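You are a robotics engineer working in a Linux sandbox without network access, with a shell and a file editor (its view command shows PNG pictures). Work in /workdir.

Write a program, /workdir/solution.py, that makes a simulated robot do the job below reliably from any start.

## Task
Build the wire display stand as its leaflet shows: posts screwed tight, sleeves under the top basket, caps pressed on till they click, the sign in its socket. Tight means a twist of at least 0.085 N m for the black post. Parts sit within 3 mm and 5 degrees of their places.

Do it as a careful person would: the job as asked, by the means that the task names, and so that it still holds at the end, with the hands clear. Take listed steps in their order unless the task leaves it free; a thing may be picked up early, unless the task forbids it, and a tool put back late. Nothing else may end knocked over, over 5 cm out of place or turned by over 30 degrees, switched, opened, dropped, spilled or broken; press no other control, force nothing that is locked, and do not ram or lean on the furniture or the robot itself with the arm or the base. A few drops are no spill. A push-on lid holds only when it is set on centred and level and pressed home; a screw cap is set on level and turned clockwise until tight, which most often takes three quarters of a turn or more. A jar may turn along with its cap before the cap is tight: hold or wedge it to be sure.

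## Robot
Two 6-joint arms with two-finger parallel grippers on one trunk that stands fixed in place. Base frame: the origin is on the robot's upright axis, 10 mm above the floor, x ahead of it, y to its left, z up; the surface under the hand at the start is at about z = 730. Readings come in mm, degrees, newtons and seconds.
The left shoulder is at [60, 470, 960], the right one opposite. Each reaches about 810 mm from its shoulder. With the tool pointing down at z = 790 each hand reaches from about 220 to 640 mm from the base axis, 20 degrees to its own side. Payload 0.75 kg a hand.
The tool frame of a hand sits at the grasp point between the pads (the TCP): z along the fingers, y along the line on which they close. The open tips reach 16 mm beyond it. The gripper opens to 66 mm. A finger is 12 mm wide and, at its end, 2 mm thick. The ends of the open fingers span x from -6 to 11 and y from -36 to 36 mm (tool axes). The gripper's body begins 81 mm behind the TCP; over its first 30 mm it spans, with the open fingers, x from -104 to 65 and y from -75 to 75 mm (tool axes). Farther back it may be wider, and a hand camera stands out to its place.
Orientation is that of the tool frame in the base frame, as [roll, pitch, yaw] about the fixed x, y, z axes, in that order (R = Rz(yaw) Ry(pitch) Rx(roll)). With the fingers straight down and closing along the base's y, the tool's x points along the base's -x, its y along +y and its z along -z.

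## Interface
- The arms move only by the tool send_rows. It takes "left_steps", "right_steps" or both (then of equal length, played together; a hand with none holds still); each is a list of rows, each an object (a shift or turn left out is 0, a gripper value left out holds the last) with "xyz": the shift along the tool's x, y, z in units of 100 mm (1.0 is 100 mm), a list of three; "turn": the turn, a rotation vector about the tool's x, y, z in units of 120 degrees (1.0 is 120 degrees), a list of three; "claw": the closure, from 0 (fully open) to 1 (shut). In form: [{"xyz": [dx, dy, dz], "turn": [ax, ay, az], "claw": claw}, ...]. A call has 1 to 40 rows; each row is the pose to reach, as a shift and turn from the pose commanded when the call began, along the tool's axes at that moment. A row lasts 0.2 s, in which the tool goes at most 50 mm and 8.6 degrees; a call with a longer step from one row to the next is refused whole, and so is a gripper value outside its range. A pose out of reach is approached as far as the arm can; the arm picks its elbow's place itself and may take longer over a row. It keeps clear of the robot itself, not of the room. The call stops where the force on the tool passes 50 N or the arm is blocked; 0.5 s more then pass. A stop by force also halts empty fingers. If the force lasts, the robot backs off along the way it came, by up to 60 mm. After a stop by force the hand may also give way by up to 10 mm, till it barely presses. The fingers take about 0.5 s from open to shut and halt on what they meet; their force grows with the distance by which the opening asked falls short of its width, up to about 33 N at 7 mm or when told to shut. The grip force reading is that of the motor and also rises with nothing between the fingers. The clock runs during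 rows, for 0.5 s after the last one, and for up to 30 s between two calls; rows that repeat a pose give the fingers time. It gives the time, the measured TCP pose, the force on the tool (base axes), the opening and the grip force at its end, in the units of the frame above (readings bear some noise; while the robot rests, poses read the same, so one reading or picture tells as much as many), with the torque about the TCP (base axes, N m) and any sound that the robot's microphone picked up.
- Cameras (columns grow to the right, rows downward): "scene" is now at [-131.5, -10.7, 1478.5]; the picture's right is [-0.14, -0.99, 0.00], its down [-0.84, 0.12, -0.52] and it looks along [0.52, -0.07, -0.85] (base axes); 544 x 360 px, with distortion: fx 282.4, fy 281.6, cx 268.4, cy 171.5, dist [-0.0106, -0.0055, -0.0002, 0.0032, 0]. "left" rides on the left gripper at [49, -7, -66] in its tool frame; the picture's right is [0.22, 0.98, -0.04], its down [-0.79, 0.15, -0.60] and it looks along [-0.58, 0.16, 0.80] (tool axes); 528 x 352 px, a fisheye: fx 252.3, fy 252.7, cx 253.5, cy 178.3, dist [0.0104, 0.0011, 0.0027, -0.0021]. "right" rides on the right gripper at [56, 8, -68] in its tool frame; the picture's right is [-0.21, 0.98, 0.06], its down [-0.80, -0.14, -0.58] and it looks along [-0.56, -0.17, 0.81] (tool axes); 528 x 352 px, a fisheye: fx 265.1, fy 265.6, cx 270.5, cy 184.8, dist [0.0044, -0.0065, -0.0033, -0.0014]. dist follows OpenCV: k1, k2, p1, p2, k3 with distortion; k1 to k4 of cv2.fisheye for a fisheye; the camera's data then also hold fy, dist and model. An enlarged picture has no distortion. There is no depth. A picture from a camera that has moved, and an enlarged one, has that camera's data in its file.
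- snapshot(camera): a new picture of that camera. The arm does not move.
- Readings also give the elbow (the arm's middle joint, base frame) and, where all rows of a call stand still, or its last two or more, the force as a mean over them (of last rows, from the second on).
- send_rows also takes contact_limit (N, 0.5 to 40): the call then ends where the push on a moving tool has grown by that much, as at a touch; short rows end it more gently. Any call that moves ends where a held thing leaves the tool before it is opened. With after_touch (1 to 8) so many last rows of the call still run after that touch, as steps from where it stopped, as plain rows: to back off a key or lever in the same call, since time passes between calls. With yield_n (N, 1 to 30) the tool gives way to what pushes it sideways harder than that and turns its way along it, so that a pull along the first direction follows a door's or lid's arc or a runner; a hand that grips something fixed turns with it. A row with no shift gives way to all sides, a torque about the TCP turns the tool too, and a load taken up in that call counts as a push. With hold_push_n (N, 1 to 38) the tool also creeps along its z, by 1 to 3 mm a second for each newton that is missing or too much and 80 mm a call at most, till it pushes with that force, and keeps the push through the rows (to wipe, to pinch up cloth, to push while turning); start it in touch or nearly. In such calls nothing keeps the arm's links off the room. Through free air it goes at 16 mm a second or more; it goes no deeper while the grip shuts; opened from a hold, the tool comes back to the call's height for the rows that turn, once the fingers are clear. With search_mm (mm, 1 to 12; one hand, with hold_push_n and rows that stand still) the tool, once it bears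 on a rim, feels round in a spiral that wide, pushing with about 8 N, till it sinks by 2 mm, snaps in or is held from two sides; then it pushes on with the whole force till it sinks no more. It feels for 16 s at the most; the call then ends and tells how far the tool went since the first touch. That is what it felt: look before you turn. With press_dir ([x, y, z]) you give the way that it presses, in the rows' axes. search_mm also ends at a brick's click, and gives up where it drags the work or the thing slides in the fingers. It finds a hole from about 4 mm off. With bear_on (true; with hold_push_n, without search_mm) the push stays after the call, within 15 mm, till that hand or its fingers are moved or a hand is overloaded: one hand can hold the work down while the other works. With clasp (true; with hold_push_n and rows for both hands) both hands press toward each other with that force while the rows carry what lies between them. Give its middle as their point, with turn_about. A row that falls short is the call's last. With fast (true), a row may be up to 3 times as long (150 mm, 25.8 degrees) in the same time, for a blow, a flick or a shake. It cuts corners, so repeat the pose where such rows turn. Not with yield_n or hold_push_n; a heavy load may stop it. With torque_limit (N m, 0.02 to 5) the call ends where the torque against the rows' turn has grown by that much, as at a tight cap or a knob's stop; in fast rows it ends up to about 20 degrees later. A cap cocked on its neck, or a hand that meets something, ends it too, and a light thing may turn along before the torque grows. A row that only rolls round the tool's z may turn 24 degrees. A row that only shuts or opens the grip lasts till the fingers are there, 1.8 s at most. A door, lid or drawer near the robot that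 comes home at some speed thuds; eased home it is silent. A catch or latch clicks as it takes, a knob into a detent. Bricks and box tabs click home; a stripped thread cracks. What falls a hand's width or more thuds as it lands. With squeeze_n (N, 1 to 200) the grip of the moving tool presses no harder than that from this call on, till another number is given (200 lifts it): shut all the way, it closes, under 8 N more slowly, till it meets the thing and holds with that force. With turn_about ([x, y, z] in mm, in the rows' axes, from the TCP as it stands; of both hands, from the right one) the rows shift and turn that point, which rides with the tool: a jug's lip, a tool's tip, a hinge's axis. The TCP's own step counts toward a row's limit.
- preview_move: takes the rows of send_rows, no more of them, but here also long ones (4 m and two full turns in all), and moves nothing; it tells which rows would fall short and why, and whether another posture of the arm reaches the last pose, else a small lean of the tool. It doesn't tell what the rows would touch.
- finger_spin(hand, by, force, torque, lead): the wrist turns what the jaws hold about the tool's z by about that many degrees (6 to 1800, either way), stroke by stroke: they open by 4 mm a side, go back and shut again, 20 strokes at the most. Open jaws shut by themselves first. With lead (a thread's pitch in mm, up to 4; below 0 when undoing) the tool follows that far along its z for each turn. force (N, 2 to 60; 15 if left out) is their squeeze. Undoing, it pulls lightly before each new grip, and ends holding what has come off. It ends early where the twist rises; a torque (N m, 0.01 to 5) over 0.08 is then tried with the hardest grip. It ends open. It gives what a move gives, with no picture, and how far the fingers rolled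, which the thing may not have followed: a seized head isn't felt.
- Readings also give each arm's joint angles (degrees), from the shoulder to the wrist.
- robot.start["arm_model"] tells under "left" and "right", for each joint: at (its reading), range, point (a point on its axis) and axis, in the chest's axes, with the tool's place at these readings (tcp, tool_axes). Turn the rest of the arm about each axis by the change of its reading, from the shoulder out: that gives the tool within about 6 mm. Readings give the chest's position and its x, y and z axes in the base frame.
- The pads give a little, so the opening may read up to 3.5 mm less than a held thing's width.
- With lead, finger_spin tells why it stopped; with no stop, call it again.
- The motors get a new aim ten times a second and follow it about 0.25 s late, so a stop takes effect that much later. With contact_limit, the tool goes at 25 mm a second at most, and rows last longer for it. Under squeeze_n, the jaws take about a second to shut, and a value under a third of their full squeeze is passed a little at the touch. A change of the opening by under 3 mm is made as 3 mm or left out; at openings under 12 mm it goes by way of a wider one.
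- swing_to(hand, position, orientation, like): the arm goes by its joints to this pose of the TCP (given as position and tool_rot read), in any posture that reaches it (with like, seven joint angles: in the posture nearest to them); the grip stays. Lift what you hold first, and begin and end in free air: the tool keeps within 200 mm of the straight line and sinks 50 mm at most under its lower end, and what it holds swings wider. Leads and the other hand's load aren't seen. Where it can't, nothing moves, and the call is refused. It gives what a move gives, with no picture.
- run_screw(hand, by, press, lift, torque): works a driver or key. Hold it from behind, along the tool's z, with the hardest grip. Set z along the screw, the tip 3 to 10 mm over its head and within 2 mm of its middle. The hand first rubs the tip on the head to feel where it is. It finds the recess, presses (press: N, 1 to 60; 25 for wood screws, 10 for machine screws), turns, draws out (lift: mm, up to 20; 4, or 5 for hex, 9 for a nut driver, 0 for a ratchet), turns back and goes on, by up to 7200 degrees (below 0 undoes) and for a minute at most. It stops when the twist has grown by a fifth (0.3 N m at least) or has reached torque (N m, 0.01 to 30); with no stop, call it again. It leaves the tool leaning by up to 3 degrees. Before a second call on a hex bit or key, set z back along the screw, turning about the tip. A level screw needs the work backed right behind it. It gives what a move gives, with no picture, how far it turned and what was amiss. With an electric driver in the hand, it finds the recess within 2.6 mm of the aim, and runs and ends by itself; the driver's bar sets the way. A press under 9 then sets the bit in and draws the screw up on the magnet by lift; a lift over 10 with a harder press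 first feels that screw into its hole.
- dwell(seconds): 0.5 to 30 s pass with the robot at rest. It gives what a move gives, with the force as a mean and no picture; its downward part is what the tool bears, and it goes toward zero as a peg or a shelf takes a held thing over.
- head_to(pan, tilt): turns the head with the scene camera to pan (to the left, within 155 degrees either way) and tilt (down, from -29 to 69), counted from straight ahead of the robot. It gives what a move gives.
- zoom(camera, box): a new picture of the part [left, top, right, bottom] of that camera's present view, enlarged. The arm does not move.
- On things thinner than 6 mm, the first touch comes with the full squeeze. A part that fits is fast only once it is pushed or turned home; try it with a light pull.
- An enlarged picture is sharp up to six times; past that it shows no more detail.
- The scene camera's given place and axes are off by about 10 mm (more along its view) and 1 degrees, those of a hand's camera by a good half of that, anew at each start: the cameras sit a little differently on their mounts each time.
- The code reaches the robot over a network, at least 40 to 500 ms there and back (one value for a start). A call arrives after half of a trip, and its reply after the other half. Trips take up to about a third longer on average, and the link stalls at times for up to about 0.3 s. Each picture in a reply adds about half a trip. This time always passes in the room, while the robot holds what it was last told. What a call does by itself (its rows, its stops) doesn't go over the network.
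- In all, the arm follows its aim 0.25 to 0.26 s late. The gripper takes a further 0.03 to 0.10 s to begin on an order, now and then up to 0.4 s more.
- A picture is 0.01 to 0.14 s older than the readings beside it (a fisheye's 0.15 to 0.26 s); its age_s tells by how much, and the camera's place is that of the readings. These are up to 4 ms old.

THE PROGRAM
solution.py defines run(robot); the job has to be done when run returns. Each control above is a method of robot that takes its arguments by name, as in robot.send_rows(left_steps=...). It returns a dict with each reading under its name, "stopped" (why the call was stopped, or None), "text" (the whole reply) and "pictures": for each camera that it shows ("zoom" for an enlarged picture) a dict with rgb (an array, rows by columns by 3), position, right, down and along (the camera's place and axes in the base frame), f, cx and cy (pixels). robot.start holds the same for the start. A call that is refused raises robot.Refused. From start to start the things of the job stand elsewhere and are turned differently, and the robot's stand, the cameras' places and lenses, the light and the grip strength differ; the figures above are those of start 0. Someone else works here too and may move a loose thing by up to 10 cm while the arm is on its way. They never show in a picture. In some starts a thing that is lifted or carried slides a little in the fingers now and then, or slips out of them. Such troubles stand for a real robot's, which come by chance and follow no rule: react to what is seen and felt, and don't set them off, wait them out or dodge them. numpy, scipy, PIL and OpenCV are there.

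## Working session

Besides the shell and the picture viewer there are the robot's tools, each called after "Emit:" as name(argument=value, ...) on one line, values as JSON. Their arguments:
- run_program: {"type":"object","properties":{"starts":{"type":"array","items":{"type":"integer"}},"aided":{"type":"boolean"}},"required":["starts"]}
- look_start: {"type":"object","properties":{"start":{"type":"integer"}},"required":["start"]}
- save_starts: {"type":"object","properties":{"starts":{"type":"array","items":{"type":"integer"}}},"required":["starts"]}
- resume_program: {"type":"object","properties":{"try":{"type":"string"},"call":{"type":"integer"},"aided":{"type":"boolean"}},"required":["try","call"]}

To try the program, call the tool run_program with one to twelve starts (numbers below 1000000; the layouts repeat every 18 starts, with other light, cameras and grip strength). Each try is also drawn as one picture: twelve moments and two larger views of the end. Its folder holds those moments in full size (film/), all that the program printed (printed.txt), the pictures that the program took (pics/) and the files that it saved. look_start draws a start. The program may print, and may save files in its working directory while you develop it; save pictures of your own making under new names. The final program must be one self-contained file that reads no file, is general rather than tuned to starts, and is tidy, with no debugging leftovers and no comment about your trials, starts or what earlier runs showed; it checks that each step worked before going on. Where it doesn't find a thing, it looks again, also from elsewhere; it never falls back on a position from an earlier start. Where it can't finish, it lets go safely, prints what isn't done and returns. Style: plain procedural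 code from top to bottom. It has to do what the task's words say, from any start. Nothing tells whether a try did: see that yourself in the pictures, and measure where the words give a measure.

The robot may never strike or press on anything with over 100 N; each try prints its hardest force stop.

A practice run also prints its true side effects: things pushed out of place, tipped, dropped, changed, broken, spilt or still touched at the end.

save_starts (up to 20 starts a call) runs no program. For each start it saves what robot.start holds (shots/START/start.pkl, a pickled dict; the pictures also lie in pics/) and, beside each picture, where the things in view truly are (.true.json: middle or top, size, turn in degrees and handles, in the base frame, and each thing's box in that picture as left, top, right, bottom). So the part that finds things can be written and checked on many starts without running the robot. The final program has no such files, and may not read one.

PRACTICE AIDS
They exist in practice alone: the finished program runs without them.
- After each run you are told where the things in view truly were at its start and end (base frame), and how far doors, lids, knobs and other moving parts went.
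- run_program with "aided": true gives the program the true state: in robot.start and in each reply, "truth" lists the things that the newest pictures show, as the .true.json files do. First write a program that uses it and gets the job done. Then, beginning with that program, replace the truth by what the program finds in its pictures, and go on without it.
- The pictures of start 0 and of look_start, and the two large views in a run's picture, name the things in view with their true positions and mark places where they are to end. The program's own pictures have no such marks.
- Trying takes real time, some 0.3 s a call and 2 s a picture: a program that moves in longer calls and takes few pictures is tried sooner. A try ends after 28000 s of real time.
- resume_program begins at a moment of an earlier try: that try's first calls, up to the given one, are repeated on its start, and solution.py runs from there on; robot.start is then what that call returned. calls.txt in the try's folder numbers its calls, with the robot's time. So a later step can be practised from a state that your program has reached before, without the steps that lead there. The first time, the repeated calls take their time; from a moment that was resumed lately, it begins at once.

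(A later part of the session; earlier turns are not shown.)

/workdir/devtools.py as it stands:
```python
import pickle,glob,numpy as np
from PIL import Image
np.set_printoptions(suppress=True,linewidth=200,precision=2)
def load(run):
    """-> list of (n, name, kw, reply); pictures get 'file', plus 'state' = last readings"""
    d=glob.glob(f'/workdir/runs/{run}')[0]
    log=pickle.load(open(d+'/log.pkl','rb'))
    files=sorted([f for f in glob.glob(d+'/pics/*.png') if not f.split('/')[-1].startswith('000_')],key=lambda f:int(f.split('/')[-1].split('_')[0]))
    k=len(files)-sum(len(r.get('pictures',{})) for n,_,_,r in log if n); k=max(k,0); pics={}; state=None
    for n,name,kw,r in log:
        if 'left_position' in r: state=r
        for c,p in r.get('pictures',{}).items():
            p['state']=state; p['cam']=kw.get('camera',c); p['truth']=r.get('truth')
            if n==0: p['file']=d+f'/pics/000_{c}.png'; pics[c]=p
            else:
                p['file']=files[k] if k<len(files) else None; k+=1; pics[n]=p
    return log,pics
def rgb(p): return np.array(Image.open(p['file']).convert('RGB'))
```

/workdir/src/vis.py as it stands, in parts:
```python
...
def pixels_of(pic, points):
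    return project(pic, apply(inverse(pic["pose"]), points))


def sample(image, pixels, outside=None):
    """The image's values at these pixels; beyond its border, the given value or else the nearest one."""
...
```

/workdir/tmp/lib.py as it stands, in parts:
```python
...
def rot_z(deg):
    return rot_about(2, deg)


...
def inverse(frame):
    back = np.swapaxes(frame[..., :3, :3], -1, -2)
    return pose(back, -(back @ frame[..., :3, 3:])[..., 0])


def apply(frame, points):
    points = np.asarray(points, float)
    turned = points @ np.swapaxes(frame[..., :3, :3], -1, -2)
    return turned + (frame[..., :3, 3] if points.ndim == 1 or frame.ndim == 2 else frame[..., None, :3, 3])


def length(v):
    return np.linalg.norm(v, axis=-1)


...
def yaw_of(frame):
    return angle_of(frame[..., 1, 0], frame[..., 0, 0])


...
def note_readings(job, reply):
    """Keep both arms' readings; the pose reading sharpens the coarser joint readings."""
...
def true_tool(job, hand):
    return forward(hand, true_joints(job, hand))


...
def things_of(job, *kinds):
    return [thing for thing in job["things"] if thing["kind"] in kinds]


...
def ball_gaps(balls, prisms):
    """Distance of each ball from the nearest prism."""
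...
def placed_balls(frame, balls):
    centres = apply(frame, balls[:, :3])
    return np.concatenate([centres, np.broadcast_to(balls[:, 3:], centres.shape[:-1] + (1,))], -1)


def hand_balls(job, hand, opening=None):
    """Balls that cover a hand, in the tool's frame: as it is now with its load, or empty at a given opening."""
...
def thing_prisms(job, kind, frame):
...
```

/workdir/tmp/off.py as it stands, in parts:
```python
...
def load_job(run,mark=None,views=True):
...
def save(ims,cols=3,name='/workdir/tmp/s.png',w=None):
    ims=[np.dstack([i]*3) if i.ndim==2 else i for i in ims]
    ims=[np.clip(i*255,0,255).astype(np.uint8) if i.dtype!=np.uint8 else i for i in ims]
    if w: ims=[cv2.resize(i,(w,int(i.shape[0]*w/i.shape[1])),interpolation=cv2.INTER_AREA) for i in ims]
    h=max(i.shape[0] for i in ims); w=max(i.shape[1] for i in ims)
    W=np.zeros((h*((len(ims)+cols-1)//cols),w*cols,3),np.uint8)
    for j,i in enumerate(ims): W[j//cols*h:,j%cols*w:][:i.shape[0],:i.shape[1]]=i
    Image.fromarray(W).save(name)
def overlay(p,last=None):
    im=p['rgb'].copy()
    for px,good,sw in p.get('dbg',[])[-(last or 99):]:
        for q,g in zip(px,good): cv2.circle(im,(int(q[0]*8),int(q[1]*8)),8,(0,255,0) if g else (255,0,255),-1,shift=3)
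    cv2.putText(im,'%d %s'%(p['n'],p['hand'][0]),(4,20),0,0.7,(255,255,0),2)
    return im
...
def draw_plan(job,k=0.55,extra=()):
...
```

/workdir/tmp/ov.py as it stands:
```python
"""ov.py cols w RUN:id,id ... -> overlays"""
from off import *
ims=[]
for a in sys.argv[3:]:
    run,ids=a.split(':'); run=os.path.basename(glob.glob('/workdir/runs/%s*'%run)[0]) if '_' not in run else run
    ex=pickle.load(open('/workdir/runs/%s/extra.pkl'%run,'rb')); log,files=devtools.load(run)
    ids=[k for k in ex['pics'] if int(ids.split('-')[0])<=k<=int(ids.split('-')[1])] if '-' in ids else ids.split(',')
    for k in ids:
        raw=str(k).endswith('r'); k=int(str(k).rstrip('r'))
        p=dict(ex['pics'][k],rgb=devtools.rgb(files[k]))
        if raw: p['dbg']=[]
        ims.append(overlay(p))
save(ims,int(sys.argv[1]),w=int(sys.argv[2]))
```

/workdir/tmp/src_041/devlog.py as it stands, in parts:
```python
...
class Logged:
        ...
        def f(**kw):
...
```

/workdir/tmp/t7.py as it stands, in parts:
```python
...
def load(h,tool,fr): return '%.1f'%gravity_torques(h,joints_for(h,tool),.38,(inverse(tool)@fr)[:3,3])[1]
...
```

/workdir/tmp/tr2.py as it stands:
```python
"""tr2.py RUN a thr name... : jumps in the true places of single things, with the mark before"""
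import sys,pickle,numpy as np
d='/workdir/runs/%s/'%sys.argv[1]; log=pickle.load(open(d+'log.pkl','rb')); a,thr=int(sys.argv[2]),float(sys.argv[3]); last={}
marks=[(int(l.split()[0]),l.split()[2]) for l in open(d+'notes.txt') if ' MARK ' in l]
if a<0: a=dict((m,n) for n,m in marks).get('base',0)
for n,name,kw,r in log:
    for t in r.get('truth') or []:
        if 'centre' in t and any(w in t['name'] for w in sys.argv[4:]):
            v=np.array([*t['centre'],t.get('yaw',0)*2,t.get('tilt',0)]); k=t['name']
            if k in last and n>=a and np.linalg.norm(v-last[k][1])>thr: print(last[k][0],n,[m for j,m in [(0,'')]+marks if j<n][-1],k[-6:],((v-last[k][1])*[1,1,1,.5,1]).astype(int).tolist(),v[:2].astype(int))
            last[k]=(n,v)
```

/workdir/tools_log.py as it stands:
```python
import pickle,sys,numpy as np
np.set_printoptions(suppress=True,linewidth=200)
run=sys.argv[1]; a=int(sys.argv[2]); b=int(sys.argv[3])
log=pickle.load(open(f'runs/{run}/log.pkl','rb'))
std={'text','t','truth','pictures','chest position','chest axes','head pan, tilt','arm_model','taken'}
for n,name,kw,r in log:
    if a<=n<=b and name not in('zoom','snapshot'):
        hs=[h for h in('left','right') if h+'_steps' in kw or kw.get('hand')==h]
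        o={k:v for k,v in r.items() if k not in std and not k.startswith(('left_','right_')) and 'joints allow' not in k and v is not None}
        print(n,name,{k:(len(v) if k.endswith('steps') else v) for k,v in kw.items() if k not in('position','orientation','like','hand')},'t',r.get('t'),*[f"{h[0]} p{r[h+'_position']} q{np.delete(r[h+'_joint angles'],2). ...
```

```bash
cd /workdir/tmp && python tr2.py 043_start97 0 1.5 sign board; python tr2.py 043_start96 0 1.5 sign | head -8; python tr2.py 043_start100 1200 1.5 board;  python ov.py 3 430 043_start96:1431,1441,1444 043_start97:1242 043_start100:1258 043_start98:270; cd ..; python tools_log.py 043_start96 1438 1442 | cut -c1-200
```

```text
1183 1184 cap1 e sign [25, 5, -21, -3, 113] [ 564 -147]
1183 1184 cap1  board [2, 3, 0, -1, 0] [ 477 -149]
227 228 park e sign [-41, 7, 1, 0, 0] [ 535 -149]
228 229 park e sign [2, 0, -1, 0, 3] [ 537 -149]
265 266 park e sign [-1, -1, 0, 0, -1] [ 536 -150]
266 267 park e sign [40, -6, 1, 0, 1] [ 576 -156]
1440 1441 cap2 e sign [0, 0, 58, 0, 0] [ 577 -156]
1443 1444 has-sign0 e sign [-101, 202, 141, -8, 4] [475  46]
1444 1445 has-sign0 e sign [0, 2, 4, 0, -3] [475  48]
1453 1454 has-sign0 e sign [-37, 51, 135, 13, 18] [438 100]
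1256 1257 cap2  board [5, 1, 0, 0, 0] [ 502 -223]
1439 send_rows {'right_steps': 7} t 2121.2 r p[575.8,-153.2,795.0] q[22.1,52.6,64.3,39.4,52.0,-75.3] F[-8.1,-3.5,2.5] M[-0.07,0.14,0.11] w22.2 g0.0 {}
1440 send_rows {'right_steps': 1, 'squeeze_n': 200} t 2122.7 r p[576.2,-152.3,795.5] q[22.1,52.6,64.3,39.7,51.8,-75.4] F[-3.1,-0.6,0.0] M[0.06,-0.22,-0.08] w2.5 g32.9 {}
1441 send_rows {'right_steps': 11} t 2125.6 r p[576.5,-151.9,853.6] q[22.1,47.2,63.0,36.9,57.0,-70.0] F[1.3,0.6,-6.1] M[0.07,-0.17,-0.11] w2.5 g33.6 {}
1442 dwell {'seconds': 0.5} t 2126.8 {}Traceback (most recent call last):
  File "/workdir/tmp/ov.py", line 10, in <module>
    p=dict(ex['pics'][k],rgb=devtools.rgb(files[k]))
           ~~~~~~~~~~^^^
KeyError: 1441
```

View /workdir/tmp/s.png

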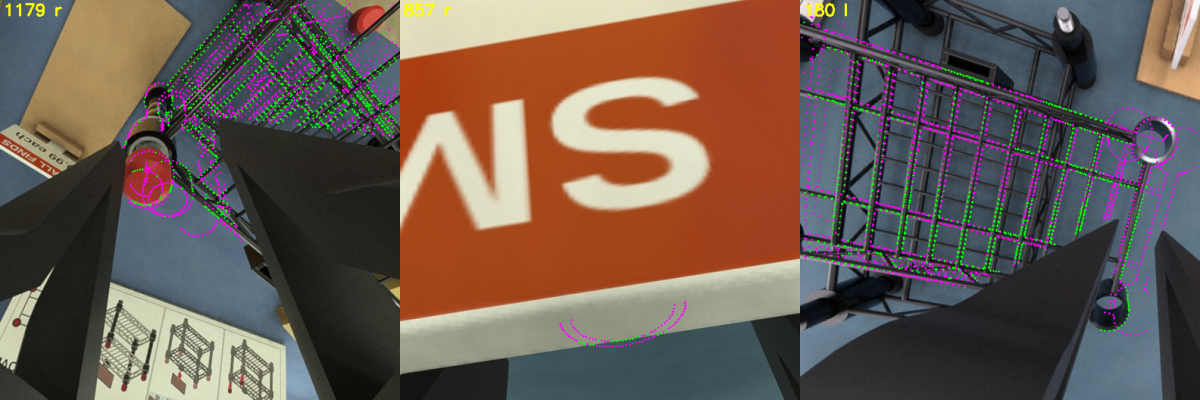

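```bash
cd /workdir/tmp && python ov.py 3 430 043_start96:1431 043_start96:1435-1444 043_start97:1242 043_start100:1258-1260; cd ..; python tools_log.py 043_start97 1176 1190 | grep -v dwell | cut -c1-160; grep -E '^11[789][0-9] ' runs/043_start97/notes.txt | head -5| tr -s ' '
```

```text
1177 send_rows {'right_steps': 7} t 1722.7 r p[416.8,-150.8,787.7] q[30.5,50.5,69.8,28.4,80.5,-129.0] F[0.3,-0.6,2.4] M[-0.09,0.19,0.1] w34.9 g0.1 {}
1180 send_rows {'right_steps': 1} t 1725.2 r p[422.7,-148.2,791.4] q[30.4,50.6,68.6,28.5,80.6,-128.8] F[-4.2,-3.0,-1.7] M[0.13,-0.17,-0.12] w34.9 g0.0 {}
1181 send_rows {'right_steps': 1} t 1726.1 r p[418.0,-151.2,786.8] q[30.4,50.7,69.5,28.4,80.6,-129.0] F[1.5,1.3,1.8] M[-0.02,0.18,0.08] w34.9 g0.1 {}
1182 send_rows {'right_steps': 1} t 1727.1 r p[421.5,-149.2,789.1] q[30.4,50.8,68.7,28.5,80.6,-129.1] F[-4.8,-2.3,-1.5] M[0.05,-0.07,-0.08] w34.9 g0.1 {}
1183 send_rows {'right_steps': 5} t 1728.8 r p[419.2,-150.6,770.0] q[30.3,52.5,69.4,28.8,78.6,-130.3] F[0.3,-1.7,6.3] M[-0.13,0.24,0.15] w34.9 g0.5 {}
1184 send_rows {'right_steps': 1, 'squeeze_n': 200} t 1730.2 r p[419.1,-150.4,770.0] q[30.3,52.5,69.4,28.9,78.6,-130.3] F[-0.4,-0.3,0.3] M[-0.11,0.05,0.12] w19.
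1185 send_rows {'right_steps': 9} t 1732.7 r p[420.3,-149.8,823.1] q[30.3,46.9,69.1,28.4,83.7,-127.4] F[1.0,0.5,-4.3] M[0.14,-0.15,-0.13] w19.8 g32.1 {}
1188 swing_to {} t 1736.0 r p[385.4,-161.0,972.6] q[31.5,27.1,73.7,27.8,93.5,-135.6] F[9.5,5.6,-0.2] M[0.13,-0.12,-0.13] w19.8 g32.2 {}
1189 swing_to {} t 1738.7 r p[341.1,129.3,1000.7] q[64.4,48.8,29.9,1.4,70.4,-4.7] F[-6.5,-15.6,-4.5] M[0.19,-0.04,0.01] w19.8 g31.7 {}
1170 fit 1170 cap 0.90 122 [ 0.17 -0.04 -0. ] [-0.19 -0.49 -1.5 ]
1170 fit 1170 base 0.96 999 [ 0.07 -0.05 0.03] [ 0.58 -0.24 -0.31]
1170 pressed [ 0.57 -0.04 0.06]
1170 MARK cap1
1170 fetch cap 2 right 2.68 32.00
```

View /workdir/tmp/s.png

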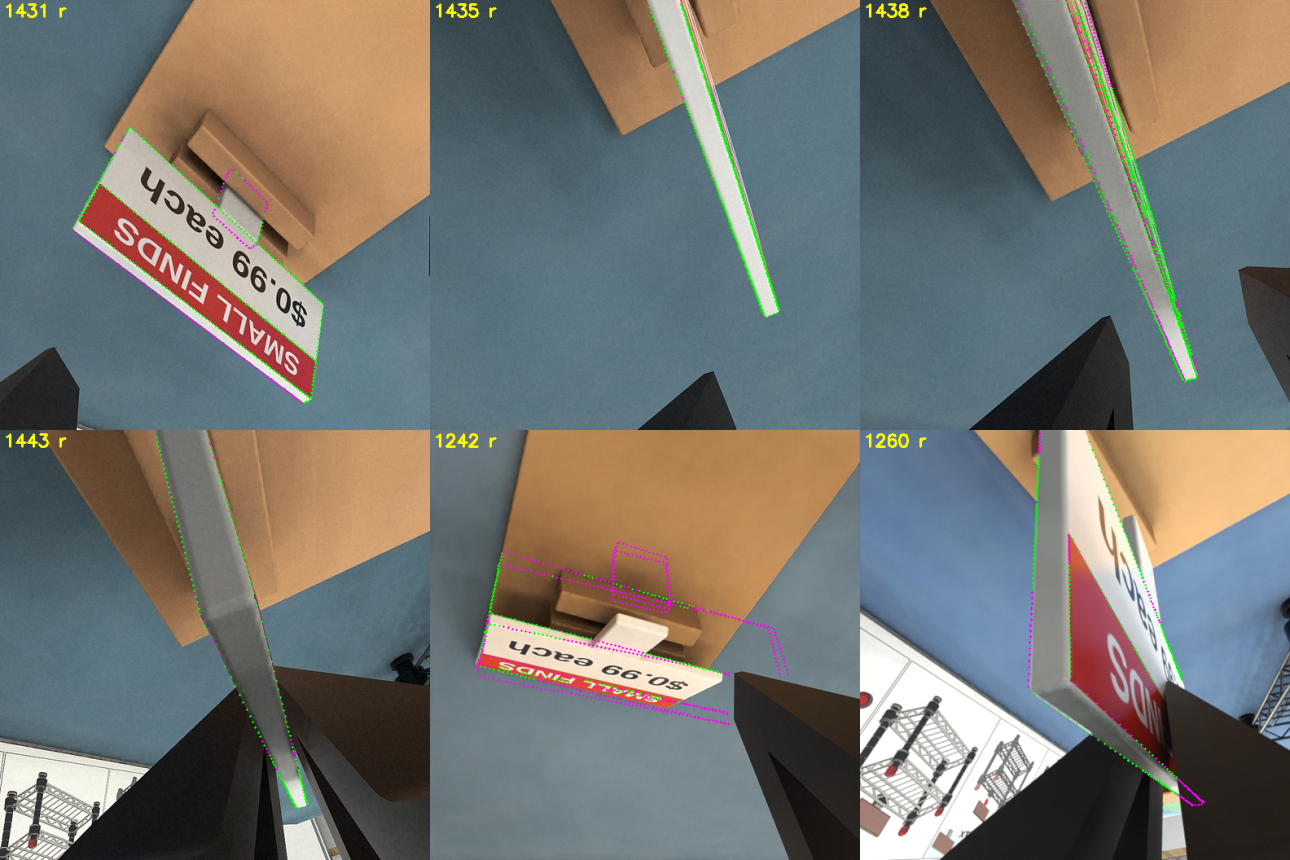

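```bash
cd /workdir/tmp && python tr2.py 041_start43 0 1.5 sign board; cat > q2.py <<'EOF'
from off import *
import re
# all grips of small parts that stand on the board: what the board and sign did in that call
for d in sorted(glob.glob('../runs/04[123]_*')):
    log=pickle.load(open(d+'/log.pkl','rb')); L={n:(name,kw,r) for n,name,kw,r in log}
    def T(n,w):
        for k in range(n,-1,-1):
            t=[t for t in L[k][2].get('truth') or [] if w in t['name']]
            if t: return np.array([*t[0]['centre'],t[0]['yaw'],t[0]['tilt']]),t[0]['size']
    for l in open(d+'/notes.txt'):
        m=re.match(r'(\d+) grip (\w+) (cap|sleeve) (.*)',l)
        if m:
            n=int(m[1]); p=np.array(L[n][2][m[2]+'_position']); b,size=T(n-1,'board')
            loc=rot_z(-b[3])@(p-b[:3])
            if abs(loc[0])<55 and abs(loc[1])<100: print(d[-7:],n,m[3],m[4],loc[:2].astype(int),'Fz',L[n-1][2][m[2]+'_wrist_force'][2],(T(n,'board')[0]-b).astype(int),(T(n,'sign')[0]-T(n-1,'sign')[0]).astype(int))
print(size)
EOF
python q2.py | tr -s ' '
```

```text
1088 1089 cap1 e sign [7, -1, -17, -2, 100] [ 546 -154]
1089 1090 cap1 e sign [60, 4, -18, -7, -12] [ 606 -150]
1089 1090 cap1  board [2, 4, 0, -2, 0] [ 475 -150]
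start39 829 cap 19.50 [ 0.08 0. -0.58] [32 10] Fz 2.4 [0 0 0 0 0] [ 0 0 -1 0 0]
start39 959 cap 19.20 [0.26 0. 0.36] [ 4 -22] Fz 4.1 [0 0 0 0 0] [ 0 0 -1 0 0]
start43 724 sleeve 19.10 [-0.32 0. -0.06] [42 16] Fz 3.1 [0 0 0 0 0] [0 0 0 0 0]
start43 1090 cap 19.10 [ 0.42 -0. -0.43] [ -8 -52] Fz 1.3 [ 2 4 0 -2 0] [ 60 4 -18 -7 -12]
start45 618 sleeve 19.20 [-0.24 0. -0.7 ] [-41 5] Fz -2.1 [0 0 0 0 0] [0 0 0 0 0]
start45 666 sleeve 19.20 [-1.12 0. 0.06] [14 24] Fz 2.9 [0 0 0 0 0] [0 0 0 0 0]
start51 167 sleeve 19.60 [ 0.74 -0. -0.92] [-43 -9] Fz -1.1 [0 0 0 0 0] [0 0 0 0 0]
start73 1081 cap 19.50 [-0.52 -0. 0.28] [-5 42] Fz 3.0 [0 0 0 0 0] [0 0 0 0 0]
start73 1254 cap 19.80 [-0.08 0. 0.27] [29 39] Fz 4.2 [0 3 0 0 0] [ 1 2 -1 0 4]
tart100 851 sleeve 19.20 [ 0.43 -0. 0.67] [ 18 -25] Fz 2.7 [0 0 0 0 0] [0 0 0 0 0]
tart100 997 cap 19.60 [ 0.15 -0. 0.09] [-14 -49] Fz -1.3 [0 0 0 0 0] [0 0 0 0 0]
start90 1131 cap 19.50 [0.87 0. 0.46] [ 12 -49] Fz 2.3 [0 0 0 0 0] [ 3 0 -1 0 -5]
start91 390 cap 19.50 [0.93 0. 0.1 ] [34 53] Fz 3.2 [0 0 0 0 0] [0 0 0 0 0]
start91 1081 cap 20.40 [-0.12 -0. -0.45] [-4 41] Fz 3.3 [ 0 0 -1 0 0] [ 0 0 -1 0 1]
start93 1158 cap 19.20 [ 0.24 -0. 0.72] [30 10] Fz 3.2 [0 0 0 0 0] [ 0 0 -1 0 0]
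start93 1283 cap 19.50 [ 0.31 -0. -0.09] [ 1 -24] Fz 5.0 [0 0 0 0 0] [0 0 0 0 0]
start95 721 sleeve 19.20 [-1. -0. -0.45] [ 7 -77] Fz -1.1 [0 0 0 0 0] [0 0 0 0 0]
start97 825 sleeve 19.10 [-0.24 0. 0.17] [42 16] Fz 4.2 [0 0 0 0 0] [0 0 0 0 0]
start97 1184 cap 19.80 [ 0.38 -0. 0.73] [ -6 -55] Fz 6.3 [ 2 3 0 -1 0] [ 25 5 -21 -3 113]
start99 710 sleeve 18.80 [ 0.59 0. -0.18] [-41 2] Fz 1.8 [0 0 0 0 0] [0 0 0 0 0]
start99 754 sleeve 19.50 [-0.49 0. 0.22] [13 24] Fz 2.4 [0 0 0 0 0] [0 0 0 0 0]
[99.0, 203.0, 17.0]
```

```bash
cd /workdir/tmp && cat >> off.py <<'EOF'

def state_at(job,n):
    """arms' readings as at call n"""
    for k,name,kw,r in job['log']:
        if n-12<=k<=n and 'left_position' in r: note_readings(job,r)
def truth_at(job,n,w):
    return [ts for k,_,_,r in job['log'] if k<=n for ts in [[t for t in r.get('truth') or [] if w in t['name']]] if ts][-1]
EOF
cat > q3.py <<'EOF'
from off import *
for run,ns in (('043_start97',(1176,1177,1182,1183,1184)),('041_start43',(1086,1087,1088,1089))):
    job=load_job(run,'cap1',False); sign=things_of(job,'sign')[0]
    print(sign['pose'][:3,3],yaw_of(sign['pose']),truth_at(job,ns[0],'sign'))
    for n in ns:
        state_at(job,n); tool=true_tool(job,'right')
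        P=apply(inverse(tool)@sign['pose'],np.array([[-50,0,76],[0,0,76],[50,0,76]])*job['scale'])
        b=hand_balls(job,'right'); g=ball_gaps(placed_balls(tool,b),thing_prisms(job,'sign',sign['pose']))
        print(n,P.round().tolist(),g.min().round(1),b[g.argmin()].round())
    print(tool.round(2))
EOF
python q3.py; ls ../runs/043_start97/film | head -20; python ov.py 2 500 043_start97:1173-1187
```

```text
[ 541.47 -146.77  750.31] -81.0 [{'name': 'price sign', 'centre': [539.0, -152.0, 785.0], 'size': [94.0, 4.0, 72.0], 'yaw': -83.0, 'tilt': 5, 'foot_top_z': [750.0, 821.0]}]
1176 [[63.0, -92.0, -42.0], [88.0, -56.0, -58.0], [112.0, -19.0, -73.0]] 48.9 [ 57.  16. -77.  15.]
1177 [[46.0, -96.0, -72.0], [71.0, -60.0, -87.0], [96.0, -23.0, -102.0]] 37.6 [  6. -61. -89.  16.]
1182 [[45.0, -93.0, -68.0], [70.0, -57.0, -83.0], [95.0, -20.0, -99.0]] 36.4 [  6. -61. -89.  16.]
1183 [[36.0, -95.0, -84.0], [61.0, -59.0, -100.0], [86.0, -22.0, -116.0]] 26.2 [  6. -61. -89.  16.]
1184 [[36.0, -95.0, -85.0], [61.0, -59.0, -100.0], [86.0, -22.0, -116.0]] 26.2 [  6. -61. -89.  16.]
[[   0.73   -0.5    -0.46  421.3 ]
 [  -0.42   -0.87    0.27 -145.4 ]
 [  -0.53   -0.     -0.85  768.99]
 [   0.      0.      0.      1.  ]]
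[ 540.21 -148.65  750.57] -81.0 [{'name': 'price sign', 'centre': [539.0, -153.0, 785.0], 'size': [94.0, 4.0, 72.0], 'yaw': -83.0, 'tilt': 5, 'foot_top_z': [750.0, 821.0]}]
1086 [[59.0, -77.0, -77.0], [78.0, -36.0, -89.0], [97.0, 5.0, -101.0]] 31.8 [ 48.   8. -87.  13.]
1087 [[59.0, -77.0, -77.0], [78.0, -36.0, -89.0], [97.0, 5.0, -101.0]] 31.8 [ 48.   8. -87.  13.]
1088 [[48.0, -75.0, -93.0], [67.0, -34.0, -105.0], [86.0, 7.0, -117.0]] 19.5 [  42.    0. -110.   16.]
1089 [[48.0, -77.0, -94.0], [67.0, -36.0, -106.0], [86.0, 5.0, -118.0]] 20.1 [  42.    0. -110.   16.]
[[   0.79   -0.34   -0.5   421.6 ]
 [  -0.29   -0.94    0.18 -143.69]
 [  -0.54    0.     -0.84  768.35]
 [   0.      0.      0.      1.  ]]
00_0s.png
01_73s.png
02_128s.png
03_258s.png
04_492s.png
05_765s.png
06_944s.png
07_1294s.png
08_1762s.png
09_2280s.png
10_2529s.png
11_2887s.png
```

View /workdir/tmp/s.png

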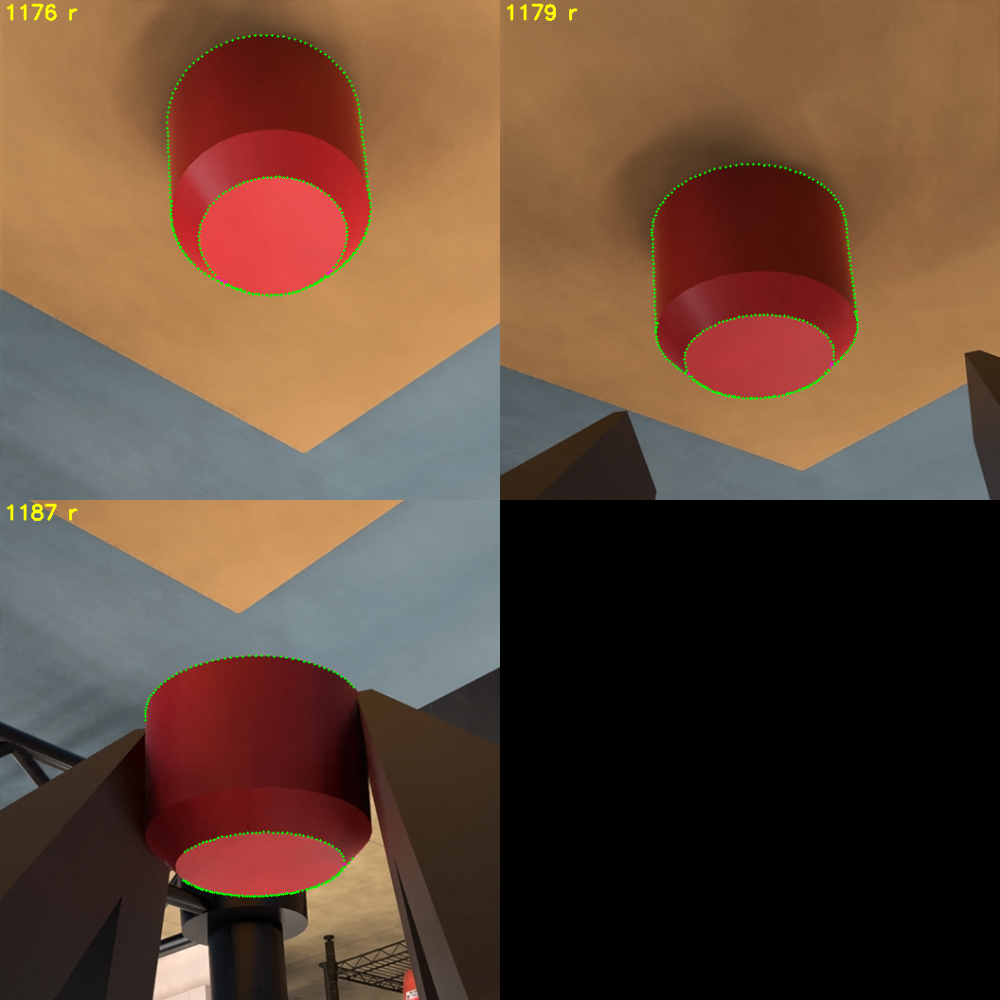

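```bash
cd /workdir/tmp && cat > q4.py <<'EOF'
from off import *
job=load_job('043_start97','survey',True); sign=things_of(job,'sign')[0]; c=apply(sign['pose'],[0,0,25])
vs=sorted(job['views'],key=lambda p:length(p['pose'][:3,3]-c)+4.0*sample(p['hidden'],pixels_of(p,c),255))[:3]; ims=[]
for p in vs:
    u,v=pixels_of(p,c); ims.append(cv2.resize(cv2.getRectSubPix(p['rgb'],(130,130),(u,v)),(390,390),interpolation=cv2.INTER_CUBIC))
j=load_job('043_start99','park',False)
ks=[k for k in j['ex']['pics'] if 770<k<790]; print(ks)
for k in ks[-3:]: ims.append(cv2.resize(overlay(j['pic'](k)),(390,390)))
save(ims)
EOF
python q4.py; cd ..; grep -hE 'grip \w+ basket' runs/043_*/notes.txt | tr -s ' ' | cut -d' ' -f1,3,5- | paste -sd'|' ; awk '$1>=750 && $1<=790' runs/043_start99/notes.txt | tr -s ' ' | cut -c1-140 | tail -16;  python tools_log.py 043_start93 197 202 | grep -v dwell | cut -c1-160; python tools_log.py 043_start93 224 226 | cut -c1-160; python tools_log.py 043_start98 194 196 | cut -c1-160
```

```text
[781, 782, 787, 788]
183 left 3.10 [-0.06 -0. -0.15]|944 left 3.10 [-0.13 0. -0.01]|174 left 3.10 [ 0.71 -0. 0.92]|901 left 3.10 [ 0.45 0. -0.21]|199 left 3.10 [0.86 0. 1.39]|1076 left 3.10 [ 0.22 -0. -0.34]|177 left 3.40 [-0.11 0. 0.8 ]|1024 left 3.40 [0.42 0. 0.23]|165 left 3.40 [ 0.95 -0. 0. ]|1049 left 3.40 [-0.3 0. -0.22]|198 left 3.40 [0.18 0. 0.6 ]|225 left 3.40 [-0.13 0. 0.36]|250 left 3.40 [ 0.63 -0. -0.94]|1100 left 3.40 [-0.21 -0. 0.57]|153 left 3.30 [-0.53 0. -0.5 ]|321 left 3.30 [-0.21 -0. 0.66]|952 left 3.30 [-0.39 -0. 0.51]|156 right 3.60 [-0.2 0. 0.09]|264 right 3.60 [ 0.33 -0. -0.19]|981 right 3.60 [-0.17 0. -0.2 ]|146 left 3.20 [0.32 0. 0.07]|1092 left 3.20 [-0.12 0. -0.72]|148 left 3.20 [-0.3 -0. 0.51]|911 left 3.20 [-0.23 0. 0.13]|195 right 3.40 [-0.22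 -0. -0.99]|222 right 3.40 [-0.25 -0. -0.6 ]|908 right 3.40 [ 0.42 -0. -0.98]|185 left 3.30 [-0.43 0. -0.38]
769 fit 768 sleeve 1.00 95 [-0.01 -0.06 -0.01] [-0.37 0.14 0.51]
769 fit 768 base 0.80 475 [-0.15 -0.13 0.01] [ 0.19 -0.31 0.33]
769 fit 769 sleeve 0.94 63 [-0.15 -0.35 -0.02] [ 0.43 0.37 -0.12]
769 fit 769 base 0.66 99 [ 0.24 0.03 -0.01] [ 1.25 0.48 -1.3 ]
779 probe sleeve 0 [0.69 0.83 3.11] [-0.38 0.75 -4.98] [-3.4 -8.8 1.9]
782 fit 781 sleeve 0.99 75 [-0.02 0.07 -0. ] [-0.31 0.1 0.36]
782 fit 781 base 0.79 413 [-0.02 -0.02 0. ] [ 0.06 -0.03 0.17]
782 fit 782 sleeve 0.91 74 [-0.07 -0.23 -0.04] [0.02 0.37 0.12]
782 fit 782 base 0.52 50 [0.04 0.01 0. ] [ 0.02 0.16 -0.28]
782 seen [-0.19 0.45 -4.9 ] [-0.43 0.5 -1.94]
783 down [-8.54 5.12 22.05] [ 0.2 -3.6 23.7]
788 fit 787 sleeve 0.33 45 [-0.81 -0.72 -0.14] [-6.62 2.31 -2.64]
788 fit 787 base 0.69 600 [-0. 0.01 0.2 ] [-7.84 4.28 0.31]
788 fit 788 sleeve 0.38 51 [ 8.9 -10.11 -0.19] [-2.34 2.97 1.94]
788 fit 788 base 0.14 11 [0.1 0.01 0.42] [-0.14 3.34 -0.28]
788 TROUBLE fit_part > insert > see <run_path>.Trouble: the sleeve or the stand is not to be seen where it should be
197 send_rows {'left_steps': 8} t 265.2 l p[391.5,203.5,758.2] q[36.5,38.5,93.9,5.8,56.3,34.7] F[-4.1,3.5,2.2] M[0.14,0.15,-0.05] w17.4 g0.0 {}
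198 send_rows {'left_steps': 1, 'squeeze_n': 200} t 266.1 l p[392.4,203.5,758.1] q[36.5,38.5,93.9,5.7,56.1,34.6] F[4.8,-2.5,-0.2] M[0.09,0.06,-0.03] w3.4 g30.4 
199 send_rows {'left_steps': 12} t 269.2 l p[393.6,204.2,825.6] q[36.5,30.5,93.0,4.9,64.6,36.4] F[0.8,0.7,-8.8] M[0.04,-0.13,0.03] w3.4 g30.0 {}
202 send_rows {'left_steps': 4} t 272.7 l p[408.4,160.6,866.8] q[37.1,28.2,88.0,11.8,64.0,44.0] F[-2.9,3.3,-1.9] M[-0.19,-0.16,0.07] w0.0 g23.5 {'stopped': 'sto
224 send_rows {'left_steps': 8} t 298.8 l p[409.9,191.6,757.8] q[36.4,41.4,88.1,5.5,58.7,35.0] F[-5.6,4.0,2.6] M[0.11,0.17,-0.01] w17.7 g0.1 {}
225 send_rows {'left_steps': 1, 'squeeze_n': 200} t 300.2 l p[410.5,191.5,757.4] q[36.4,41.5,88.0,5.5,58.5,35.0] F[1.7,-1.2,0.6] M[0.01,-0.02,0.0] w3.4 g29.8 {}
226 send_rows {'left_steps': 12} t 302.9 l p[412.6,190.8,802.4] q[36.4,36.3,87.5,5.0,63.6,36.0] F[0.2,0.5,0.3] M[-0.03,0.01,0.04] w0.0 g23.8 {'stopped': 'stoppe
194 send_rows {'right_steps': 1} t 243.1 r p[445.5,-207.2,756.8] q[32.6,46.4,78.4,4.3,66.3,29.9] F[-1.3,-0.7,-2.5] M[0.05,0.0,-0.06] w17.8 g0.0 {}
195 send_rows {'right_steps': 1, 'squeeze_n': 200} t 243.9 r p[445.7,-207.3,757.5] q[32.6,46.4,78.3,4.3,66.4,29.8] F[2.1,2.5,-0.2] M[-0.25,0.23,0.05] w3.4 g32.6
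196 send_rows {'right_steps': 12} t 246.2 r p[449.0,-205.0,797.9] q[32.6,41.9,78.0,4.2,70.2,30.5] F[-3.3,-2.7,-0.5] M[0.05,-0.24,0.0] w0.0 g26.1 {'stopped': 'st
```

View /workdir/tmp/s.png

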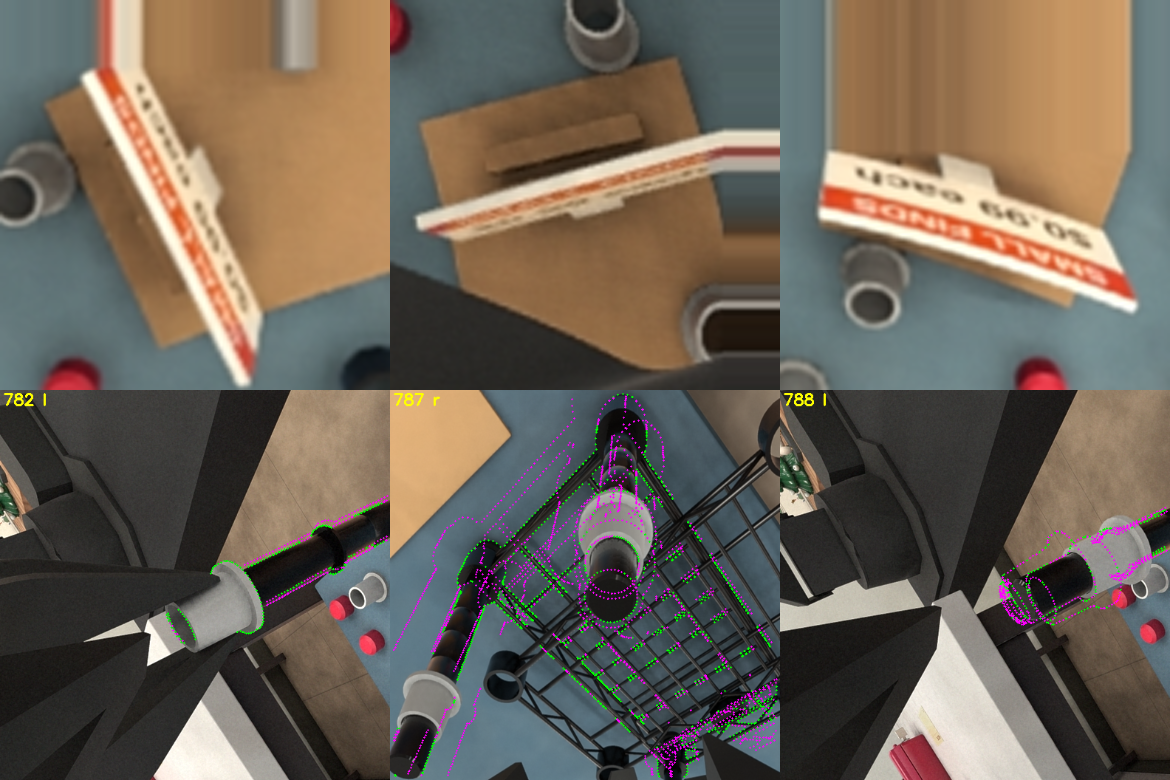

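```bash
cd /workdir
grep -h ' down ' runs/043_*/notes.txt | tr -d '[]' | awk '{printf "%.0f,%.0f,%.0f/%.0f ", $3,$4,$5,$8}'; echo; python tools_log.py 043_start90 1169 1177 | cut -c1-130; cd tmp; cat > q5.py <<'EOF'
from off import *
import re
for d in sorted(glob.glob('../runs/043_*')):
    log=pickle.load(open(d+'/log.pkl','rb')); L={n:r for n,name,kw,r in log}; o=[]
    for l in open(d+'/notes.txt'):
        m=re.match(r'(\d+) grip (\w+) basket',l)
        if m: n=int(m[1]); w=[L[k].get(m[2]+'_width',0) for k in range(n,n+9)]; o.append((w[0],max(x for x in w if x<12),L[n][m[2]+'_grip_force']))
    print(d[-3:],o)
ims=[]
for s,m in ((98,'place'),(90,'layout')):
    job=load_job('043_start%d'%s,m,False); print(job['work'][:3,3],[(f['pose'][:2,3].round(),f['boxes'][0][1:]) for f in job['fixtures']])
    ims.append(draw_plan(job,0.55,thing_prisms(job,'base',job['work'])))
save(ims,2)
EOF
python q5.py
```

```text
-0,2,4/8 1,1,2/8 -1,0,-0/6 0,-0,-0/6 1,-0,-1/2 1,-0,2/1 -0,0,-1/5 0,0,0/11 -0,0,-0/4 -0,0,-0/6 0,1,-1/2 -1,-0,1/2 0,1,-1/3 0,3,6/14 0,-0,-0/6 -0,-1,0/3 0,1,2/5 0,0,-0/11 -0,0,-0/5 -0,0,1/6 -0,0,-0/4 1,-0,0/-1 -1,1,-1/5 -0,0,0/7 0,0,0/11 -0,1,-0/7 -1,-1,1/-3 0,0,0/6 -1,-0,-0/7 -0,1,3/8 0,0,-0/4 -1,-0,-0/2 -1,1,-1/7 -1,-0,2/2 0,-0,-0/3 -0,0,0/11 -0,-0,0/3 -0,0,0/4 0,1,-1/1 -0,1,2/2 -2,2,8/13 0,1,0/4 0,-0,-1/2 -0,0,-0/6 -1,0,-0/-3 -1,1,1/2 -0,0,-1/3 -1,0,-0/4 -0,1,-1/9 -0,-0,-0/4 -0,-1,1/-2 -0,1,-0/10 0,0,-1/3 -1,0,-0/6 -0,0,-0/6 1,0,1/-2 -0,0,-1/6 -0,0,-0/12 -0,-0,-0/9 -1,4,6/12 0,0,0/5 0,0,-0/11 -9,5,22/24 
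1169 send_rows {'right_steps': 1} t 2110.4 r p[464.6,-78.0,958.3] q[44.5,53.3,23.8,-1.0,104.4,0.1] F[4.5,5.3,-2.9] M[0.18,-0.16,-0
1170 send_rows {'right_steps': 4} t 2112.2 r p[465.2,-78.7,956.2] q[44.3,51.8,27.2,-0.7,102.1,0.1] F[13.4,13.1,2.9] M[-0.19,0.08,-
1171 send_rows {'right_steps': 3} t 2113.8 r p[464.7,-78.5,953.2] q[44.3,51.9,27.7,-0.6,101.8,0.1] F[-2.7,-2.6,3.8] M[-0.08,-0.01,
1172 send_rows {'right_steps': 3} t 2115.3 r p[465.0,-78.3,953.2] q[44.3,52.5,26.4,-0.6,102.6,0.1] F[-8.9,-9.0,4.0] M[0.14,-0.13,0
1173 send_rows {'right_steps': 3} t 2116.9 r p[465.2,-78.0,953.0] q[44.3,52.2,27.1,-0.6,102.0,0.1] F[2.5,1.8,13.9] M[-0.12,0.23,-0
1174 send_rows {'right_steps': 3} t 2118.5 r p[465.1,-78.3,952.0] q[44.3,52.4,26.9,-0.7,102.2,0.1] F[2.2,1.5,19.4] M[-0.19,0.1,0.0
1175 send_rows {'right_steps': 5} t 2120.4 r p[465.6,-78.2,956.4] q[44.2,52.8,25.3,-0.6,103.2,0.1] F[12.9,11.7,2.9] M[-0.11,0.18,0
1176 send_rows {'right_steps': 5} t 2122.4 r p[450.9,-92.6,952.7] q[44.2,55.8,20.5,-0.7,112.3,0.1] F[-3.9,-4.6,10.6] M[0.25,-0.09,
1177 send_rows {'right_steps': 1, 'squeeze_n': 200} t 2124.1 r p[449.2,-91.8,951.1] q[44.3,56.1,20.3,-0.5,112.7,0.1] F[4.2,4.8,0.9
100 [(3.1, 3.5, 33.1), (3.1, 3.5, 33.2)]
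101 [(3.1, 3.1, 33.1), (3.1, 3.1, 33.2)]
t90 [(3.1, 3.1, 33.3), (3.1, 3.1, 33.2)]
t91 [(3.4, 3.4, 33.2), (3.4, 3.4, 33.2)]
t92 [(3.4, 3.4, 33.1), (3.4, 3.4, 32.6)]
t93 [(3.4, 3.4, 30.4), (3.4, 3.4, 29.8), (3.4, 3.4, 29.8), (3.4, 3.4, 29.9)]
t94 [(3.3, 3.3, 32.7), (3.3, 3.3, 32.6), (3.3, 3.3, 33.0)]
t95 [(3.6, 3.6, 31.3), (3.6, 3.6, 31.5), (3.6, 3.6, 31.0)]
t96 [(3.2, 3.5, 33.5), (3.2, 3.5, 33.4)]
t97 [(3.2, 3.2, 32.1), (3.2, 3.2, 31.8)]
t98 [(3.4, 3.4, 32.6), (3.4, 3.4, 32.8), (3.4, 3.4, 33.3)]
t99 [(3.3, 3.3, 31.0)]
[ 420.   -256.    741.77] [(array([ 794., -102.]), (array([ 76.5, 229.5]), 120)), (array([662., 414.]), (array([106.5, 112.5]), 70)), (array([ 481., -310.]), (array([ 54.89, 106.78]), 4.0)), (array([527.,  80.]), (array([ 30.92, 108.84]), 33.0)), (array([734., 587.]), (array([52.89, 59.28]), 120)), (array([452., 401.]), (array([37.05, 60.86]), 70)), (array([511., 487.]), (array([29.52, 32.7 ]), 70)), (array([511., 487.]), (array([22.52, 37.17]), 70))]Traceback (most recent call last):
  File "/workdir/tmp/q5.py", line 12, in <module>
    ims.append(draw_plan(job,0.55,thing_prisms(job,'base',job['work'])))
               ~~~~~~~~~^^^^^^^^^^^^^^^^^^^^^^^^^^^^^^^^^^^^^^^^^^^^^^^
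  File "/workdir/tmp/off.py", line 61, in draw_plan
    for kind,fr,col in extra:
        ^^^^^^^^^^^
ValueError: too many values to unpack (expected 3)
```

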